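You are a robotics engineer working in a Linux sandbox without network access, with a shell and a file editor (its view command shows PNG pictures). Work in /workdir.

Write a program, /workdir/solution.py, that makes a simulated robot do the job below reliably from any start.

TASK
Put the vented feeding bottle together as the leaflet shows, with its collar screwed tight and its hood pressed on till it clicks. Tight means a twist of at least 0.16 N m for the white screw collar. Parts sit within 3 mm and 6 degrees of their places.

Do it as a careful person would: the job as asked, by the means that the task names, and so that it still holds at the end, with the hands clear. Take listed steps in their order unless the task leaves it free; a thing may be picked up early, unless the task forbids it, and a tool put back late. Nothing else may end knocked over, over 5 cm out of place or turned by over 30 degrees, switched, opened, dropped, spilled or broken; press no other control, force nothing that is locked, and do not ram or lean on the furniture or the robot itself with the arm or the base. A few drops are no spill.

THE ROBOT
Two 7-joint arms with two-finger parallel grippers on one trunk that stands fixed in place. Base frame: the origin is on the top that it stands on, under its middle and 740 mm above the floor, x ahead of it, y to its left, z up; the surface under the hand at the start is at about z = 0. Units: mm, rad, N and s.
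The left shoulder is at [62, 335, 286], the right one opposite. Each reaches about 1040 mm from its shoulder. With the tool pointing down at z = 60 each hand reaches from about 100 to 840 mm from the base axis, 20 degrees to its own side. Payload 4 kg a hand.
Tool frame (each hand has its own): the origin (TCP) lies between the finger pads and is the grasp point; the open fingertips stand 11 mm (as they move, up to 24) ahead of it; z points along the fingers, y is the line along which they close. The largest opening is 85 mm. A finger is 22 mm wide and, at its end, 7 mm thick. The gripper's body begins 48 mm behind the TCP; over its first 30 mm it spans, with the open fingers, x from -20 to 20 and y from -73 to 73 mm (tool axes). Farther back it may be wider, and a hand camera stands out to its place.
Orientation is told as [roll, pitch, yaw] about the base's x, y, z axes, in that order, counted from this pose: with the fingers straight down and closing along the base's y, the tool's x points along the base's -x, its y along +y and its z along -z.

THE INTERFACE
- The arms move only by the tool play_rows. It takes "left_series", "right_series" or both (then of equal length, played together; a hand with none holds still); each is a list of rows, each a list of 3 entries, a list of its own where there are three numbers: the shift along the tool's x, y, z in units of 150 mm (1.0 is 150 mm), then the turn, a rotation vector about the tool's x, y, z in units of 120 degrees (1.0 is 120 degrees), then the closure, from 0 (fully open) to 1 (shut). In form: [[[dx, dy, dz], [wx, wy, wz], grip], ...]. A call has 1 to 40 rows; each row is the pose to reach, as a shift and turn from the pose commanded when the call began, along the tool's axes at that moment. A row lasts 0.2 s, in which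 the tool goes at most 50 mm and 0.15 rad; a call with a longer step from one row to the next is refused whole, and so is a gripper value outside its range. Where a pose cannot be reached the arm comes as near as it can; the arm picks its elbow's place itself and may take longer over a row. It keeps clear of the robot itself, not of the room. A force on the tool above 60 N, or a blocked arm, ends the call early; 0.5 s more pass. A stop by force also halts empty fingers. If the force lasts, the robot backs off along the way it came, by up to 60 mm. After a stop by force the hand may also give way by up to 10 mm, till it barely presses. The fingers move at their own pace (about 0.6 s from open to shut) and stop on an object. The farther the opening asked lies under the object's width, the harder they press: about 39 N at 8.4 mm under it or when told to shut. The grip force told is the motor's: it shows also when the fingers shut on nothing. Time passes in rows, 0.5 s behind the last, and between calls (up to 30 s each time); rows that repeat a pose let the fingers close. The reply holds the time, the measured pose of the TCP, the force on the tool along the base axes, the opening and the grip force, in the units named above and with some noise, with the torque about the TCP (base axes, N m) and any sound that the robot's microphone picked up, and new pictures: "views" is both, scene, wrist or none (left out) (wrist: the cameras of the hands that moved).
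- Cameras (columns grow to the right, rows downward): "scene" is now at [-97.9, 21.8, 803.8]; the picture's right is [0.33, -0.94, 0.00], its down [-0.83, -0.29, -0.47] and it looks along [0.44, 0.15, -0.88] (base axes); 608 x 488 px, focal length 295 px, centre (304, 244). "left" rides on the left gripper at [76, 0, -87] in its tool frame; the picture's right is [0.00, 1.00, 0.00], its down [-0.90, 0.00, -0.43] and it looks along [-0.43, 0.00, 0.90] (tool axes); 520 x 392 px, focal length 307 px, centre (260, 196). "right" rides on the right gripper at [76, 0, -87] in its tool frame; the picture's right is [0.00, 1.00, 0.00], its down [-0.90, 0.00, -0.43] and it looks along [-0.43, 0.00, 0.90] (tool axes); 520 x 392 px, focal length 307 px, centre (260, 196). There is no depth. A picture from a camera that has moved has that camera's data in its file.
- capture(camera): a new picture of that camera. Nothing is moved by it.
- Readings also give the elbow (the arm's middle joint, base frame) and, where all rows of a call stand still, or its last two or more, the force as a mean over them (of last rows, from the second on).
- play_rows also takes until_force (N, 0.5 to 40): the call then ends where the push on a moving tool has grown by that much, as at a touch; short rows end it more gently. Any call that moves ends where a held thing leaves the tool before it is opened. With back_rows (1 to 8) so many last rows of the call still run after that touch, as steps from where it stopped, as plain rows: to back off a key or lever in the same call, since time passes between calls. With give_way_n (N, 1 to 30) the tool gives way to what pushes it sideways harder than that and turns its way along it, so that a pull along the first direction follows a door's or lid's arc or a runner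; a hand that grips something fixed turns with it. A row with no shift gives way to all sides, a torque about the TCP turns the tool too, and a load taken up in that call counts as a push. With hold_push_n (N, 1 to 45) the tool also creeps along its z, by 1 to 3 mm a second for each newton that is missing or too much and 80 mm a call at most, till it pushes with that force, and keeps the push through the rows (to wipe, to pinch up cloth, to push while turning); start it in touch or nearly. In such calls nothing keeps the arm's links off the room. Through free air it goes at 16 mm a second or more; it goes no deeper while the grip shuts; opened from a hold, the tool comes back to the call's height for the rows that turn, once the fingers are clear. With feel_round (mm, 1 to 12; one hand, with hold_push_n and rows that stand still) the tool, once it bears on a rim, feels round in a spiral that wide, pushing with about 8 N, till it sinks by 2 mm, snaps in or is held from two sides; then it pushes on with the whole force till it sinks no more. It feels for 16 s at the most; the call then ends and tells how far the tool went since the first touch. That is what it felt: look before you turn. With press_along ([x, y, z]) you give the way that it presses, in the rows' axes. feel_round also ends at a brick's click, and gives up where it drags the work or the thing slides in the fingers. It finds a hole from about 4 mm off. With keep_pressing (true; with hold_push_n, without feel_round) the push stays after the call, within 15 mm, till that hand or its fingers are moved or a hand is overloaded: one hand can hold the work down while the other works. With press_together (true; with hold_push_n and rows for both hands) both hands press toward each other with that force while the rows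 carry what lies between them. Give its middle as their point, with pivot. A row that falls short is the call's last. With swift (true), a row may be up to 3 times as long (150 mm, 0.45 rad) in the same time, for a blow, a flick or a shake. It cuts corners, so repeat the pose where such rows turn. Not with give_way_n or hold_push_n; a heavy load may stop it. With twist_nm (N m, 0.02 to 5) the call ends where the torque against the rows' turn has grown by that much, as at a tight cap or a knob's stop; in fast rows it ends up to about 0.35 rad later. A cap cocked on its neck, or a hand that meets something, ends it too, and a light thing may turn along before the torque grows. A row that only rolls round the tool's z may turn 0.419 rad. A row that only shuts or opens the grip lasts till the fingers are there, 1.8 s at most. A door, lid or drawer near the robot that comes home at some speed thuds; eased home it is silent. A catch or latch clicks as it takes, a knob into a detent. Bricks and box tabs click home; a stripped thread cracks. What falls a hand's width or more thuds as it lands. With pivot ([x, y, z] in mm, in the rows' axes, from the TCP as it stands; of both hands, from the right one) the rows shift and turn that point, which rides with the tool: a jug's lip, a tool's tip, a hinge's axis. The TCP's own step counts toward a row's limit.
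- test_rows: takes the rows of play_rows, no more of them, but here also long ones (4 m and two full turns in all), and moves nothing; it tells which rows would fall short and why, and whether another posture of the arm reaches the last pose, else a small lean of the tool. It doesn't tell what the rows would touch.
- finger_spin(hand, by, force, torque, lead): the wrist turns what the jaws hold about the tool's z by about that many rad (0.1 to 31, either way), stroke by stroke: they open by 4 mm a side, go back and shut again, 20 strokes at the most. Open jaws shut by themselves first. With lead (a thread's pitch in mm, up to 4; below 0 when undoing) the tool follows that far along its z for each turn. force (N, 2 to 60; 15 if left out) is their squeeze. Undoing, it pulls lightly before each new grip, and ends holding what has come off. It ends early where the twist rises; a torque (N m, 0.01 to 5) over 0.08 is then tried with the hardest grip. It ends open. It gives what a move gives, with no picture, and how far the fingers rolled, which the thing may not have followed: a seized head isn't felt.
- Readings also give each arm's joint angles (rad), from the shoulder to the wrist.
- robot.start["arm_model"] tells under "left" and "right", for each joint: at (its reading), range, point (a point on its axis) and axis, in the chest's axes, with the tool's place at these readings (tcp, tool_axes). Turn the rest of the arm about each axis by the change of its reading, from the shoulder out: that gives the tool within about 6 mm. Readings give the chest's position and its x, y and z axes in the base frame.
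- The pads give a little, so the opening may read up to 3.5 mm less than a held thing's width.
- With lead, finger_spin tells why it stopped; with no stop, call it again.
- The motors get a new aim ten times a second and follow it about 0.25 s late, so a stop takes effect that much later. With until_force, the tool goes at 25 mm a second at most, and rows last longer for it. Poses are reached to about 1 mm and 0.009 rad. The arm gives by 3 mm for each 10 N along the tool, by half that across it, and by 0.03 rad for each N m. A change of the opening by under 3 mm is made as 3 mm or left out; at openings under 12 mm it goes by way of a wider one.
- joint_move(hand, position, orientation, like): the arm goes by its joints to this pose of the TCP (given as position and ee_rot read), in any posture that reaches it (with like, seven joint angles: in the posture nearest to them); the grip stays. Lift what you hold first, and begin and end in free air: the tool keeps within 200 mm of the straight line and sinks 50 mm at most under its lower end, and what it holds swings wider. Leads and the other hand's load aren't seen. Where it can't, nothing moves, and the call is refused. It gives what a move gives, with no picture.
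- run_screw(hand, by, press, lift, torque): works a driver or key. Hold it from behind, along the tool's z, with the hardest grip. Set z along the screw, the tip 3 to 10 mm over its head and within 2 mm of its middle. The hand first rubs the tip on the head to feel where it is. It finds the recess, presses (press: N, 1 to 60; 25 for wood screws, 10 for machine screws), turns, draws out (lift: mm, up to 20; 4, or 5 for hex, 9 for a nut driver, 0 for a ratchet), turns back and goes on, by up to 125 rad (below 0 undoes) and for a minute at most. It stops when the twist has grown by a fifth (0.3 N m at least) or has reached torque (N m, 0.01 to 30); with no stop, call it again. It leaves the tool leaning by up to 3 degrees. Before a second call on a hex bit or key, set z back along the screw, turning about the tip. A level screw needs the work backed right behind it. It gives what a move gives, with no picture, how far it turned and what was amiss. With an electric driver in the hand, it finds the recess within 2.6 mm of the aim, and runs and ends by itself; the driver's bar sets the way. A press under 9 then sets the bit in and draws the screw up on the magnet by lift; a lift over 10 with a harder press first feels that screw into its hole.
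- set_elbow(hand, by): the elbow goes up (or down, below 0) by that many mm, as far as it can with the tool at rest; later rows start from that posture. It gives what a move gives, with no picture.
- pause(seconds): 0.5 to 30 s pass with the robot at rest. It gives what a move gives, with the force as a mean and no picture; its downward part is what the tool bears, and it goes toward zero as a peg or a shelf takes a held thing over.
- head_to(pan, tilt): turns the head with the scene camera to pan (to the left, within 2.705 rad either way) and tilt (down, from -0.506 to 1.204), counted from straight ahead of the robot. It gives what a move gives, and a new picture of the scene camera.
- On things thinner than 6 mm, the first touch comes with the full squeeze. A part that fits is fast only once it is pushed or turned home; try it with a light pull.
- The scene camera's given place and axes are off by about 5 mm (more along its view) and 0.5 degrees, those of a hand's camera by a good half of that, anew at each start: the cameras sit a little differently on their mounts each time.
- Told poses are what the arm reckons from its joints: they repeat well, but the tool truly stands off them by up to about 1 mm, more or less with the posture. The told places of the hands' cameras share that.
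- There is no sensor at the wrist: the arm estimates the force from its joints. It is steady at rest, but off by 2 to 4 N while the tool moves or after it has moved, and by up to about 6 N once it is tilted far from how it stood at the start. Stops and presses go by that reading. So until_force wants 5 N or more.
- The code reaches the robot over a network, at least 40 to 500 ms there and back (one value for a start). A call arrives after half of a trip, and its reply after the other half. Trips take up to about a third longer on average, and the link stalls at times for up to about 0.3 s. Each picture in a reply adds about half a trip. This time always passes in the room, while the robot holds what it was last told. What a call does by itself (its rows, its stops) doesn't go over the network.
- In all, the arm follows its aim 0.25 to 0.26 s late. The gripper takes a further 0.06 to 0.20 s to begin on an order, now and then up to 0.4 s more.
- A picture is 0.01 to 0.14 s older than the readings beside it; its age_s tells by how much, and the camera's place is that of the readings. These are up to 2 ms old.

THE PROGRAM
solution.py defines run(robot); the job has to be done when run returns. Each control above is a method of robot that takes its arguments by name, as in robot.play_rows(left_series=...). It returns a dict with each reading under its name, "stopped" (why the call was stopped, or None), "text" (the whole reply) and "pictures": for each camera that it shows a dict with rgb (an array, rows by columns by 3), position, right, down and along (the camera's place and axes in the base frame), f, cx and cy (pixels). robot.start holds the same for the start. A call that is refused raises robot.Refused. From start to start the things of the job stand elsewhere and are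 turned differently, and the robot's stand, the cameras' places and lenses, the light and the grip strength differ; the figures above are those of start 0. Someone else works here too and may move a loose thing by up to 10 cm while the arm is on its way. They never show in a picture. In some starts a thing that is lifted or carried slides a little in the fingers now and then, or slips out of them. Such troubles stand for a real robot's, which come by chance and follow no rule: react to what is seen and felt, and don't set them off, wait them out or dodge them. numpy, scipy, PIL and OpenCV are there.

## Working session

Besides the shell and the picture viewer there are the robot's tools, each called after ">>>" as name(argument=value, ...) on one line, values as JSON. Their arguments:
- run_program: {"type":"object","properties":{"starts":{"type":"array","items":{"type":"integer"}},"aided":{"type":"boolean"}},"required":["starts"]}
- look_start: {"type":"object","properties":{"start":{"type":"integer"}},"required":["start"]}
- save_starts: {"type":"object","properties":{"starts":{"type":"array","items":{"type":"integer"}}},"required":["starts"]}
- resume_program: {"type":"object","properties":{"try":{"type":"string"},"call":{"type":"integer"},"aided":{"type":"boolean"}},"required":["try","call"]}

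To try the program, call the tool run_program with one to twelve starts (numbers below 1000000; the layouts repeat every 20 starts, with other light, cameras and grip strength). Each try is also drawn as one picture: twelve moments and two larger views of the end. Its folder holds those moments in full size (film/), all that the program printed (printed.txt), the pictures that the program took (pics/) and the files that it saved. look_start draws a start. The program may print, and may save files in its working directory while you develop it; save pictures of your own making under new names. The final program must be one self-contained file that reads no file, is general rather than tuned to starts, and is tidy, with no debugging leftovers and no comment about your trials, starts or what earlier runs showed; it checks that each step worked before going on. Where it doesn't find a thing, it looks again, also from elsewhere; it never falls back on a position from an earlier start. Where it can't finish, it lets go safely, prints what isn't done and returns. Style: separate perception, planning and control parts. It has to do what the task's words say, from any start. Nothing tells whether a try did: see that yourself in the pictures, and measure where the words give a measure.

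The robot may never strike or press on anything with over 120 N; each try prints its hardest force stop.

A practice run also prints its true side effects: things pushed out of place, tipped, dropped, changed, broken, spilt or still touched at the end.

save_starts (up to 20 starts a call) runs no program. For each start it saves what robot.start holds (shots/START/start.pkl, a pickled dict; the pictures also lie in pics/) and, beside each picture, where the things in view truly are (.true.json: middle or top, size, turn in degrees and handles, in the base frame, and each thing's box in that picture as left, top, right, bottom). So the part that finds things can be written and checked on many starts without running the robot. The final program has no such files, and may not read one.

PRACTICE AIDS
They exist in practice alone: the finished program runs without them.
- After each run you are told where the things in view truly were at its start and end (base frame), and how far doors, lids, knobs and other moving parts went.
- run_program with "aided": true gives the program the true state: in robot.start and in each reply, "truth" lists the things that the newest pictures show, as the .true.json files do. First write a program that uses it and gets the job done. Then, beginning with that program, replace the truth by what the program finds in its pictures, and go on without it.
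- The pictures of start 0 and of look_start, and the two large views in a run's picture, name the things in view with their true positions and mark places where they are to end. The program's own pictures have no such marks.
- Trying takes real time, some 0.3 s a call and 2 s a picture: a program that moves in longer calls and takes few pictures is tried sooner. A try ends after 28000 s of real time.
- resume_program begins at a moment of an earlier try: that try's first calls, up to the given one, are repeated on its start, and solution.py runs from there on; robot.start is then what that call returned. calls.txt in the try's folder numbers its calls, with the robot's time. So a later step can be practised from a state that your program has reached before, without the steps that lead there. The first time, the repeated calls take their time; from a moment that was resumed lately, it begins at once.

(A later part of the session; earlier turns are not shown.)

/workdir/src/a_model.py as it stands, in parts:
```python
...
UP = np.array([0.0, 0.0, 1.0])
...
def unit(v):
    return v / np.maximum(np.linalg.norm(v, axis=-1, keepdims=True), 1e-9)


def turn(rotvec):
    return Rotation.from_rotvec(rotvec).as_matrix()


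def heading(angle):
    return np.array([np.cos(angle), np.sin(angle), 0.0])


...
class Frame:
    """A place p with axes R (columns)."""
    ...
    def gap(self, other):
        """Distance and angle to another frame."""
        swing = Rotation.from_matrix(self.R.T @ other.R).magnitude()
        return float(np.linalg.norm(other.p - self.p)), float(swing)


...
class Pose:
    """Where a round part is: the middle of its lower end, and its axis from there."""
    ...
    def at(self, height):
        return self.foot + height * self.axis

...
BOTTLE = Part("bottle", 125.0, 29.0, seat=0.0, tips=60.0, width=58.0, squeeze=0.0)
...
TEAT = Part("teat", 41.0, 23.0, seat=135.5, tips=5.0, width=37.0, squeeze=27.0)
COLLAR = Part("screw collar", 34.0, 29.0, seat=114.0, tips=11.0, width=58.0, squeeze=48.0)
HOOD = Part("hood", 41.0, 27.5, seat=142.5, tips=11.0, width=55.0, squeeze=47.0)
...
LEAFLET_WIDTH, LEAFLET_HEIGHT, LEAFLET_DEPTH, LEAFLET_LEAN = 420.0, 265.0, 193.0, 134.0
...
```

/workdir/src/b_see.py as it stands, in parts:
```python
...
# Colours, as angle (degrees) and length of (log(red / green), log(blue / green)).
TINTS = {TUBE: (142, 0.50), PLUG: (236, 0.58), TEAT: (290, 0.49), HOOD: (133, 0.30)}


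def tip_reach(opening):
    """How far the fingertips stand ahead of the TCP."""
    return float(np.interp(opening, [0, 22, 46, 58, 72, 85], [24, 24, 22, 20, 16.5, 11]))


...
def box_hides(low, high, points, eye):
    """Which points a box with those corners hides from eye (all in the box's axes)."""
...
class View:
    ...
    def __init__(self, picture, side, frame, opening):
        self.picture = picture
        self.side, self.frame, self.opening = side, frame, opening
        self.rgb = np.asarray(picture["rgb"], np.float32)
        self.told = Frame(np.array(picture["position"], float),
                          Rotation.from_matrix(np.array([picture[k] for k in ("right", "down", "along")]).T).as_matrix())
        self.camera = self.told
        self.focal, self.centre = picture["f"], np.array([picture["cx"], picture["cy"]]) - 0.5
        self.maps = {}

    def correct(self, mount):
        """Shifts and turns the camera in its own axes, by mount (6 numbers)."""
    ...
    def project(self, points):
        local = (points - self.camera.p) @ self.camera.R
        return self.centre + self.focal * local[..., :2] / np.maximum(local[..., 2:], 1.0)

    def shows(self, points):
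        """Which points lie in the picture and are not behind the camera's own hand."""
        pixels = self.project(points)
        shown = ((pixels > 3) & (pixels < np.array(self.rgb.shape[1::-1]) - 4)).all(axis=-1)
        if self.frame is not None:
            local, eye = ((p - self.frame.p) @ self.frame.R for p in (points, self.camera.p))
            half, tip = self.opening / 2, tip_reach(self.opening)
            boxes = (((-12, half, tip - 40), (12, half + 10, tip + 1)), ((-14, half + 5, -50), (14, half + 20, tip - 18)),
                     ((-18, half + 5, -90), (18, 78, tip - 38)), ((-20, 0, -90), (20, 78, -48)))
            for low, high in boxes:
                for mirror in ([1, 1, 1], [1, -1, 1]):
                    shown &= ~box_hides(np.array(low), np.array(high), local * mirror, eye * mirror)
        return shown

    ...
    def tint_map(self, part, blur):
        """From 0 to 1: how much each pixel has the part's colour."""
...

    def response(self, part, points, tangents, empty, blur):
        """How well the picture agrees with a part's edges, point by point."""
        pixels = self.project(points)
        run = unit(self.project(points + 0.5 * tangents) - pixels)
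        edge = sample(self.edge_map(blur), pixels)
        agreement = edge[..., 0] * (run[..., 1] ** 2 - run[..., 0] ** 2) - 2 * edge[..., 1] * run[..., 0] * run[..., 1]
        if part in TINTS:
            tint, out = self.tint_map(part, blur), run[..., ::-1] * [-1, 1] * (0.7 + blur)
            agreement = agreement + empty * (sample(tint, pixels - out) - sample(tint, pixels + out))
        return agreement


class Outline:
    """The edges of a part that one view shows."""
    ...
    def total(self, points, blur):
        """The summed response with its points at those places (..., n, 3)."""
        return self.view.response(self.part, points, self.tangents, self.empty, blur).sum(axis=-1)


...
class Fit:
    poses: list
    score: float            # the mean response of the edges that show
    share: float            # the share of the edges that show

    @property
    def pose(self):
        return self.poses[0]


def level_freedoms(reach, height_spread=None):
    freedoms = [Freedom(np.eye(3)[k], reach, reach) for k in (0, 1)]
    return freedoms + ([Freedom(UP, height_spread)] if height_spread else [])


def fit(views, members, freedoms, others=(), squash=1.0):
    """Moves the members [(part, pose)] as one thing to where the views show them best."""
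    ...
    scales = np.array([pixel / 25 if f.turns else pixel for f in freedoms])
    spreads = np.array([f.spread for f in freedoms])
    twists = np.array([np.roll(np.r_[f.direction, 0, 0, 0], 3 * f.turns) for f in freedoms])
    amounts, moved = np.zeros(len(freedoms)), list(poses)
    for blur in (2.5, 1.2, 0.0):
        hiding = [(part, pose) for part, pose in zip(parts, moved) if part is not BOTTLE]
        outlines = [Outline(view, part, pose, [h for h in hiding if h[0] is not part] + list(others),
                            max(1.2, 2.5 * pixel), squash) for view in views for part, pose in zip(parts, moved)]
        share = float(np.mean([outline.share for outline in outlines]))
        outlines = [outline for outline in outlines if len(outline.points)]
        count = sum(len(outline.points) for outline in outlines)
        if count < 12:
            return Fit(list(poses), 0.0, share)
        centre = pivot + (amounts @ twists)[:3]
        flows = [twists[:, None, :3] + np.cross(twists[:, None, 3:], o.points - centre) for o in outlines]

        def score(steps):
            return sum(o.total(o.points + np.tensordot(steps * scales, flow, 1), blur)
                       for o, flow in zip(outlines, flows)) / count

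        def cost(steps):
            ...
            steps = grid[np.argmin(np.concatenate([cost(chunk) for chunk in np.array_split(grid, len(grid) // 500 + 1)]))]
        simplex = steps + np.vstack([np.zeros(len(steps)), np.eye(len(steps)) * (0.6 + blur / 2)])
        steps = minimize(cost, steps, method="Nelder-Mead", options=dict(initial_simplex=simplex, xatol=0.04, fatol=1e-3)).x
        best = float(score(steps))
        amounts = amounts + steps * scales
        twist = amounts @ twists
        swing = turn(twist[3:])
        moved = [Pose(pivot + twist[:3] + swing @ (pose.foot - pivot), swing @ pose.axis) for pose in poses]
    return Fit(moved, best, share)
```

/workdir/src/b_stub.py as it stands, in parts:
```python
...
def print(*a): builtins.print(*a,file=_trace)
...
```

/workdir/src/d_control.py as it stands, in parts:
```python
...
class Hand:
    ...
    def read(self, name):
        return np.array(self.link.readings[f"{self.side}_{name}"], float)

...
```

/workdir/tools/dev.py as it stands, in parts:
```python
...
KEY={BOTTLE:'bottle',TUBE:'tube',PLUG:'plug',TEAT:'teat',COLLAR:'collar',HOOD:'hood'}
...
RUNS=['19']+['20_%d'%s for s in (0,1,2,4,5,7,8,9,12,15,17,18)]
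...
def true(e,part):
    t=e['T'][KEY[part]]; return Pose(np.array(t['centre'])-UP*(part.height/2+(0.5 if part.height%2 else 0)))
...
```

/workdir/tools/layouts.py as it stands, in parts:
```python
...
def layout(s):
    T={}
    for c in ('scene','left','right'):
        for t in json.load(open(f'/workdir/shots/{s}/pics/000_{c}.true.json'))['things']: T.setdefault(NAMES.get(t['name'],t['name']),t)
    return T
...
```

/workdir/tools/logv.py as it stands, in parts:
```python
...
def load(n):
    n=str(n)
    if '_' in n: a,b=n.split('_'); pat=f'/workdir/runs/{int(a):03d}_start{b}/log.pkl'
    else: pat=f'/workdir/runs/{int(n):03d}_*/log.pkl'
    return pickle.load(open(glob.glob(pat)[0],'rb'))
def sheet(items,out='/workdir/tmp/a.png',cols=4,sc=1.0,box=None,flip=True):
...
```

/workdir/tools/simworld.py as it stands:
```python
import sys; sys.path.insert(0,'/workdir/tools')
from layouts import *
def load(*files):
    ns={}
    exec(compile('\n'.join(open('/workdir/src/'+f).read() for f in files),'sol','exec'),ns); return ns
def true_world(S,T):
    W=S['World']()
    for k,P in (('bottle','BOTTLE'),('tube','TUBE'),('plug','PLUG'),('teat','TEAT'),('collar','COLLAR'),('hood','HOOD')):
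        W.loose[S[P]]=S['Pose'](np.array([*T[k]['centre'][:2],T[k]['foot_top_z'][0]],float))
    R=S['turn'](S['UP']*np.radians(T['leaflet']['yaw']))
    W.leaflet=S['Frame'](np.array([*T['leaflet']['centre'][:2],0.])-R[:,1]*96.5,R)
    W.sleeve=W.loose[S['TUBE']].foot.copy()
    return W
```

View /workdir/tmp/a.png

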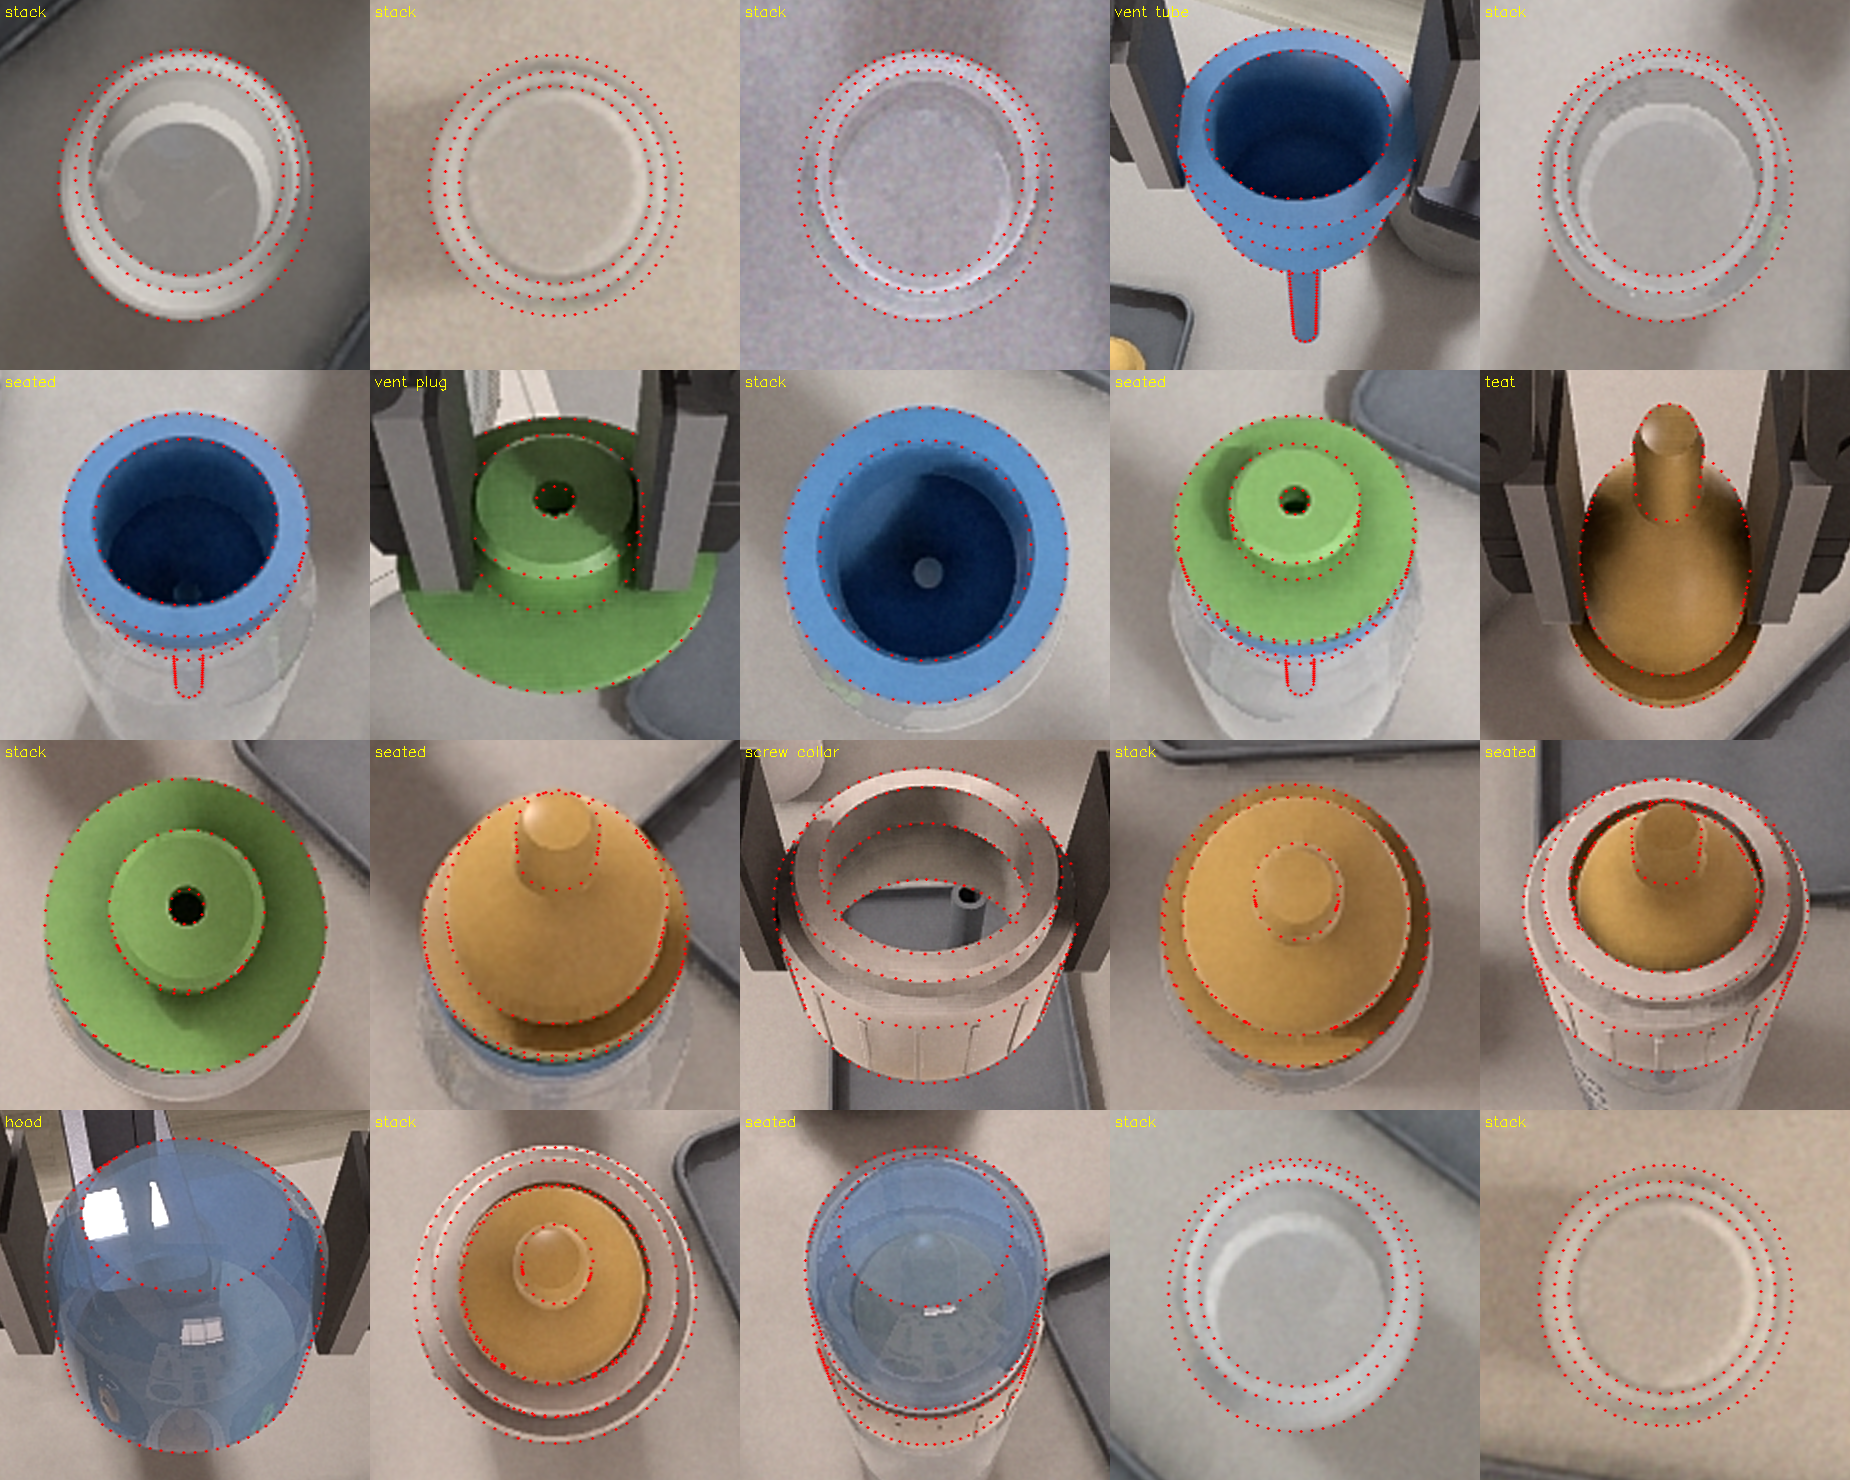

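```bash
cd /workdir; python - <<'E'
s=open('src/b_see.py').read()
s=s.replace('''        self.maps = {}

''','''        self.board = None       # the leaflet's sheet, once its place is known
        self.maps = {}

''',1)
s=s.replace('''        if self.frame is not None:
            local, eye''','''        if self.board is not None:
            local, eye = ((p - self.board.p) @ self.board.R for p in (points, self.camera.p))
            shown &= ~box_hides(np.array([-LEAFLET_WIDTH / 2 - 3, -1, -3]), np.array([LEAFLET_WIDTH / 2 + 3, 4, SHEET + 3]), local, eye)
        if self.frame is not None:
            local, eye''')
s=s.replace('''def tip_reach(''','''SHEET = float(np.hypot(LEAFLET_HEIGHT, LEAFLET_LEAN))
TABLE = np.array([[40.0, -560.0], [920.0, 560.0]])


def tip_reach(''',1).replace("HOOD: (133, 0.30)}\n\n\nSHEET","HOOD: (133, 0.30)}\nSHEET")
s+='''

def grid_over(low, high, step):
    xs, ys = (np.arange(a, b + step / 2, step) for a, b in zip(low, high))
    return np.array([[x, y, 0.0] for x in xs for y in ys])


def search(views, members, area=TABLE, others=(), count=4):
    """The best fits of the members [(part, pose)], given about the origin, anywhere in the area."""
    tile, part = 66.0, members[0][0]
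    shifts = grid_over([-30, -30], [30, 30], 6.0)
    peaks = []
    for centre in grid_over(area[0], area[1], tile):
        middle = centre + members[0][1].at(part.height * 0.8)
        seeing = [view for view in views if view.shows(middle + 25 * np.vstack([np.eye(3), -np.eye(3)])).any()]
        if part in TINTS and not any(view.tint_near(part, middle, tile) for view in seeing):
            continue
        totals, points = np.zeros(len(shifts)), 0
        for view in seeing:
            blur = min(2.5 * 2 ** round(np.log2(max(0.4 * 4 * view.focal / np.linalg.norm(middle - view.camera.p), 1))), 10)
            for member, pose in members:
                outline = Outline(view, member, Pose(pose.foot + centre, pose.axis), spacing=7.0)
                if len(outline.points):
                    totals += outline.total(outline.points + shifts[:, None], blur)
                    points += len(outline.points)
        peaks.append((totals.max() / (points + 40), centre + shifts[totals.argmax()]))
    fits, tried = [], []
    for _, place in sorted(peaks, key=lambda peak: -peak[0]):
        if len(tried) < count and all(np.linalg.norm(place - earlier) > 20 for earlier in tried):
            tried.append(place)
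            moved = [(member, Pose(pose.foot + place, pose.axis)) for member, pose in members]
            fits.append(fit(views, moved, level_freedoms(10.0), others))
    return sorted(fits, key=lambda found: -found.weight)


def board_of(leaflet):
    """The frame of the leaning sheet: x along its foot, z up the sheet."""
    return Frame(leaflet.p, leaflet.R @ turn([-np.arctan2(LEAFLET_LEAN, LEAFLET_HEIGHT), 0, 0]))


def leaflet_scores(views, placings, blur, density):
    """How well the leaflet's border shows at each placing (x, y, yaw)."""
    along_, up = np.array([LEAFLET_WIDTH, 0, 0]), np.array([0, LEAFLET_LEAN, LEAFLET_HEIGHT])
    shares = (np.arange(density) + 0.5)[:, None] / density
    local = np.vstack([(shares - 0.5) * along_ + k * up for k in (0, 1)] + [shares * up + k * along_ for k in (-0.5, 0.5)])
    runs = np.repeat(unit(np.array([along_, up])), 2 * density, axis=0)
    axes = turn(placings[:, 2:] * UP).astype(np.float32)
    points = np.einsum("nij,kj->nki", axes, local) + (placings * [1, 1, 0])[:, None]
    tangents = np.einsum("nij,kj->nki", axes, runs)
    return sum(view.response(None, points, tangents, 0, blur).mean(axis=1) for view in views) / len(views)


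def find_leaflet(views, parts_middle):
    """The leaflet's frame and score; it stands near the parts and faces them."""
    placings = np.array([[*(parts_middle + back * heading(yaw + np.pi / 2) + aside * heading(yaw))[:2], yaw]
                         for yaw in np.radians(np.arange(0, 360, 4)) for back in range(70, 440, 16)
                         for aside in range(-288, 289, 24)])
    scores = np.concatenate([leaflet_scores(views, chunk, 7.0, 5) for chunk in np.array_split(placings, 20)])
    best, tried = (0.0, None), []
    for placing in placings[np.argsort(-scores)[:400]]:
        if len(tried) < 12 and all(np.abs((placing - earlier) / [40, 40, 0.15]).max() > 1 for earlier in tried):
            tried.append(placing)
            for blur in (7.0, 2.5):
                simplex = placing + np.vstack([np.zeros(3), np.diag([1.5, 1.5, 0.006]) * blur])
                result = minimize(lambda x: -leaflet_scores(views, x[None], blur, 24)[0], placing, method="Nelder-Mead",
                                  options=dict(initial_simplex=simplex, xatol=0.5, fatol=1e-3))
                placing = result.x
            best = max(best, (-result.fun, Frame(placing * [1, 1, 0], turn(UP * placing[2]))), key=lambda b: b[0])
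    return best
'''
s=s.replace('''    def response(self''','''    def tint_near(self, part, point, radius):
        pixel, span = self.project(point), radius * self.focal / np.linalg.norm(point - self.camera.p)
        (left, top), (right, bottom) = (np.maximum(pixel + sign * span, 0).astype(int) for sign in (-1, 1))
        return self.tint_map(part, 1.2)[top:bottom, left:right].sum() > 0.02 * span * span

    def response(self''')
s=s.replace('''    share: float            # the share of the edges that show
''','''    sights: float           # in how many views, counting parts of one, it shows

    @property
    def weight(self):
        return self.score * self.sights / (self.sights + 0.5)
''')
s=s.replace("share = float(np.mean([outline.share for outline in outlines]))","sights = sum(outline.share for outline in outlines) / len(parts)")
s=s.replace("Fit(list(poses), 0.0, share)","Fit(list(poses), 0.0, sights)").replace("Fit(moved, best, share)","Fit(moved, best, sights)")
open('src/b_see.py','w').write(s)
E
sed -i 's/f\.share/f.sights/g' tmp/c1.py tmp/c3.py
cat > tmp/s1.py <<'E'
import sys,pickle; sys.path.insert(0,'tools')
from dev import *
def job(r):
    L=load(r); E=[e for e in L if e['tag']=='survey']; V=[view(e) for e in E[:6]]; e=E[-1]; out=r.ljust(6); t0=time.time(); P={}
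    def rep(part,F):
        d=np.linalg.norm(F[0].pose.foot-true(e,part).foot) if F else -1
        rest=[f for f in F if np.linalg.norm(f.pose.foot-true(e,part).foot)>20]
        return ' |%s %3.0f %.2f/%.1f (%.2f)'%(KEY[part][:4],d,F[0].weight,F[0].sights,rest[0].weight if rest else 0)
    for part in (TUBE,PLUG,TEAT,HOOD,COLLAR):
        F=search(V,[(part,Pose(4*UP))]); P[part]=F[0].pose; out+=rep(part,F)
    t1=time.time()
    sc,lf=find_leaflet(V,np.mean([p.foot for p in P.values()],axis=0)); T=simworld.true_world(S,e['T'] if 0 else layout(int(r.split('_')[1]) if '_' in r else 3)).leaflet
    out+=' |leaf %s %.1f %.2f'%(np.round((lf.p-T.p)@T.R)[:2],np.degrees(lf.gap(T)[1]),sc); t2=time.time()
    for v in V: v.board=board_of(lf)
    F=search(V,[(BOTTLE,Pose(0*UP))],others=list(P.items()),count=8); out+=rep(BOTTLE,F)
    return out+' %.0f %.0f %.0f'%(t1-t0,t2-t1,time.time()-t2)
from multiprocessing import Pool
for o in Pool(2).imap(job,RUNS): print(o,flush=True)
E
export OMP_NUM_THREADS=1 OPENBLAS_NUM_THREADS=1; python tmp/s1.py
```

```text
19     |tube   1 0.53/3.9 (0.17) |plug   2 0.54/5.2 (0.17) |teat   0 0.62/5.4 (0.22) |hood   2 0.68/3.5 (0.48) |coll   2 0.54/4.1 (0.27) |leaf [1. 3.] 0.1 0.35 |bott   1 0.49/6.0 (0.24) 8 2 3
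20_0   |tube   3 0.46/2.1 (0.16) |plug   2 0.44/4.0 (0.19) |teat   4 0.66/6.0 (0.29) |hood   4 0.64/5.2 (0.57) |coll   4 0.61/5.3 (0.31) |leaf [-4.  3.] 0.2 0.26 |bott   4 0.23/4.5 (0.18) 7 2 2
20_1   |tube   4 0.55/4.0 (0.15) |plug   1 0.54/4.3 (0.21) |teat   2 0.60/6.0 (0.27) |hood   1 0.61/5.3 (0.51) |coll   1 0.57/6.0 (0.29) |leaf [-1.  1.] 0.6 0.25 |bott   1 0.28/5.2 (0.24) 8 2 3
20_2   |tube   3 0.56/3.7 (0.13) |plug   1 0.50/5.4 (0.17) |teat   4 0.55/4.7 (0.25) |hood   3 0.47/3.9 (0.42) |coll   3 0.51/4.0 (0.26) |leaf [-1.  5.] 1.2 0.39 |bott 189 0.23/3.9 (0.23) 8 2 3
20_4   |tube   1 0.51/1.9 (0.17) |plug   2 0.57/4.0 (0.11) |teat   3 0.57/6.0 (0.26) |hood   3 0.58/5.1 (0.51) |coll   3 0.55/5.5 (0.30) |leaf [ 0. -3.] 0.2 0.29 |bott 213 0.17/2.1 (0.17) 9 2 2
20_5   |tube   5 0.53/1.6 (0.15) |plug   3 0.56/3.8 (0.15) |teat   3 0.66/6.0 (0.25) |hood   3 0.70/4.7 (0.53) |coll   3 0.56/5.8 (0.33) |leaf [5. 0.] 0.0 0.28 |bott   4 0.34/4.4 (0.23) 9 2 2
20_7   |tube   1 0.46/5.4 (0.12) |plug   4 0.47/5.4 (0.19) |teat   2 0.49/4.0 (0.28) |hood   7 0.45/3.7 (0.38) |coll   6 0.44/4.6 (0.24) |leaf [2. 4.] 0.1 0.25 |bott 182 0.25/5.1 (0.25) 7 2 3
20_8   |tube   6 0.59/4.1 (0.12) |plug   5 0.54/4.0 (0.14) |teat   4 0.64/6.0 (0.27) |hood   4 0.66/4.3 (0.55) |coll   3 0.56/4.8 (0.27) |leaf [2. 0.] 0.4 0.26 |bott   6 0.32/5.5 (0.25) 8 2 3
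20_9   |tube   3 0.47/3.2 (0.21) |plug   3 0.43/4.0 (0.17) |teat   0 0.62/6.0 (0.26) |hood  77 0.58/5.2 (0.58) |coll   2 0.57/5.1 (0.27) |leaf [-7.  2.] 0.3 0.26 |bott   1 0.25/4.6 (0.21) 7 2 3
20_12  |tube   4 0.52/4.4 (0.13) |plug   5 0.48/4.0 (0.14) |teat   4 0.46/6.0 (0.34) |hood   4 0.40/3.9 (0.36) |coll   4 0.47/5.1 (0.18) |leaf [ 5. 17.] 0.3 0.25 |bott   4 0.32/5.7 (0.27) 8 2 3
20_15  |tube   4 0.57/4.7 (0.11) |plug   4 0.65/5.0 (0.27) |teat   5 0.70/5.0 (0.28) |hood   4 0.50/1.4 (0.49) |coll   5 0.56/3.7 (0.23) |leaf [ 2. 18.] 0.1 0.26 |bott   4 0.39/4.2 (0.28) 7 2 3
20_17  |tube   4 0.50/4.8 (0.17) |plug   2 0.50/5.0 (0.23) |teat   2 0.55/4.7 (0.25) |hood   7 0.44/1.2 (0.35) |coll   1 0.42/2.8 (0.21) |leaf [ 3. -1.] 0.0 0.22 |bott   1 0.32/4.1 (0.27) 8 2 3
20_18  |tube   1 0.53/4.8 (0.15) |plug   1 0.56/4.2 (0.17) |teat   3 0.63/4.0 (0.15) |hood   4 0.71/3.2 (0.52) |coll   3 0.51/4.3 (0.28) |leaf [-1. 14.] 0.2 0.26 |bott   1 0.28/4.6 (0.27) 7 2 2
```

```bash
cd /workdir; ls; wc -l src/*; cat src/a_model.py
```

```text
pics
runs
shots
solution.py
src
start0
tmp
tools
  134 src/a_model.py
  365 src/b_see.py
   41 src/b_stub.py
  291 src/c_plan.py
  295 src/d_control.py
 1126 total
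"""Assembles the vented feeding bottle: vent tube, vent plug, teat, screw collar, hood.

Lengths are in mm, angles in rad, forces in N; places are in the robot's base frame.
The file has four parts: the model of the things, perception, planning and control.
"""
import re
from dataclasses import dataclass, field

import cv2
import numpy as np
from scipy.optimize import minimize
from scipy.spatial.transform import Rotation

# ======================================================================================
# Model: frames, the parts of the bottle, and what is known about the table
# ======================================================================================

UP = np.array([0.0, 0.0, 1.0])
TOOL_DOWN = np.diag([-1.0, 1.0, -1.0])
SIDES = ("left", "right")
TRAY_FLOOR = 4.0


def unit(v):
    return v / np.maximum(np.linalg.norm(v, axis=-1, keepdims=True), 1e-9)


def turn(rotvec):
    return Rotation.from_rotvec(rotvec).as_matrix()


def heading(angle):
    return np.array([np.cos(angle), np.sin(angle), 0.0])


def angle_between(a, b):
    return float(np.arccos(np.clip(np.dot(a, b), -1.0, 1.0)))


def turn_onto(a, b):
    """The smallest rotation that takes the direction a to the direction b."""
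    return turn(unit(np.cross(a, b)) * angle_between(a, b))


def tool_axes(yaw, lean=0.0):
    """Fingers down, the camera looking along yaw; lean swings the fingers that way."""
    return turn(UP * yaw) @ turn([0.0, -lean, 0.0]) @ TOOL_DOWN


@dataclass(frozen=True, eq=False)
class Frame:
    """A place p with axes R (columns)."""
    p: np.ndarray
    R: np.ndarray

    def shifted(self, by):
        return Frame(self.p + by, self.R)

    def backed(self, distance):
        return self.shifted(-distance * self.R[:, 2])

    def at_height(self, z):
        return self.shifted(UP * (z - self.p[2]))

    def toward(self, other, share):
        swing = Rotation.from_matrix(self.R.T @ other.R).as_rotvec()
        return Frame(self.p + share * (other.p - self.p), self.R @ turn(share * swing))

    def gap(self, other):
        """Distance and angle to another frame."""
        swing = Rotation.from_matrix(self.R.T @ other.R).magnitude()
        return float(np.linalg.norm(other.p - self.p)), float(swing)


@dataclass(frozen=True, eq=False)
class Pose:
    """Where a round part is: the middle of its lower end, and its axis from there."""
    foot: np.ndarray
    axis: np.ndarray = field(default_factory=lambda: UP)

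    def at(self, height):
        return self.foot + height * self.axis

    def within(self, frame):
        return Pose(frame.R.T @ (self.foot - frame.p), frame.R.T @ self.axis)

    def carried_by(self, frame):
        return Pose(frame.p + frame.R @ self.foot, frame.R @ self.axis)

    @property
    def tilt(self):
        return angle_between(self.axis, UP)


@dataclass(frozen=True, eq=False)
class Part:
    name: str
    height: float
    radius: float
    seat: float        # height of its foot in the finished bottle
    tips: float        # height above its foot that the fingertips go down to
    width: float       # its width where it is gripped
    squeeze: float     # the opening asked for to grip it


BOTTLE = Part("bottle", 125.0, 29.0, seat=0.0, tips=60.0, width=58.0, squeeze=0.0)
TUBE = Part("vent tube", 121.0, 23.0, seat=12.0, tips=111.0, width=46.0, squeeze=39.0)
PLUG = Part("vent plug", 18.0, 23.0, seat=127.0, tips=10.0, width=24.0, squeeze=16.0)
TEAT = Part("teat", 41.0, 23.0, seat=135.5, tips=5.0, width=37.0, squeeze=27.0)
COLLAR = Part("screw collar", 34.0, 29.0, seat=114.0, tips=11.0, width=58.0, squeeze=48.0)
HOOD = Part("hood", 41.0, 27.5, seat=142.5, tips=11.0, width=55.0, squeeze=47.0)
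ORDER = (TUBE, PLUG, TEAT, COLLAR, HOOD)

THREAD_PITCH = 3.0
THREAD_TRAVEL = 6.0                 # the loose collar rests this far above its seat
SLEEVE_HEIGHT, SLEEVE_RADIUS = 64.0, 15.0
LEAFLET_WIDTH, LEAFLET_HEIGHT, LEAFLET_DEPTH, LEAFLET_LEAN = 420.0, 265.0, 193.0, 134.0


@dataclass
class World:
    """What the robot believes."""
    loose: dict = field(default_factory=dict)     # Part -> Pose, the bottle too
    fitted: list = field(default_factory=list)    # parts on the bottle, in their order
    leaflet: Frame = None                         # middle of its front foot; y points back
    sleeve: np.ndarray = None                     # foot of the stand of the vent tube
    tight: bool = False

    def seat_of(self, part):
        raised = THREAD_TRAVEL if part is COLLAR and not self.tight else 0.0
        return Pose(self.loose[BOTTLE].foot + UP * (part.seat + raised))

    def stack_top(self):
        return max([BOTTLE.height] + [part.seat + part.height for part in self.fitted])
```

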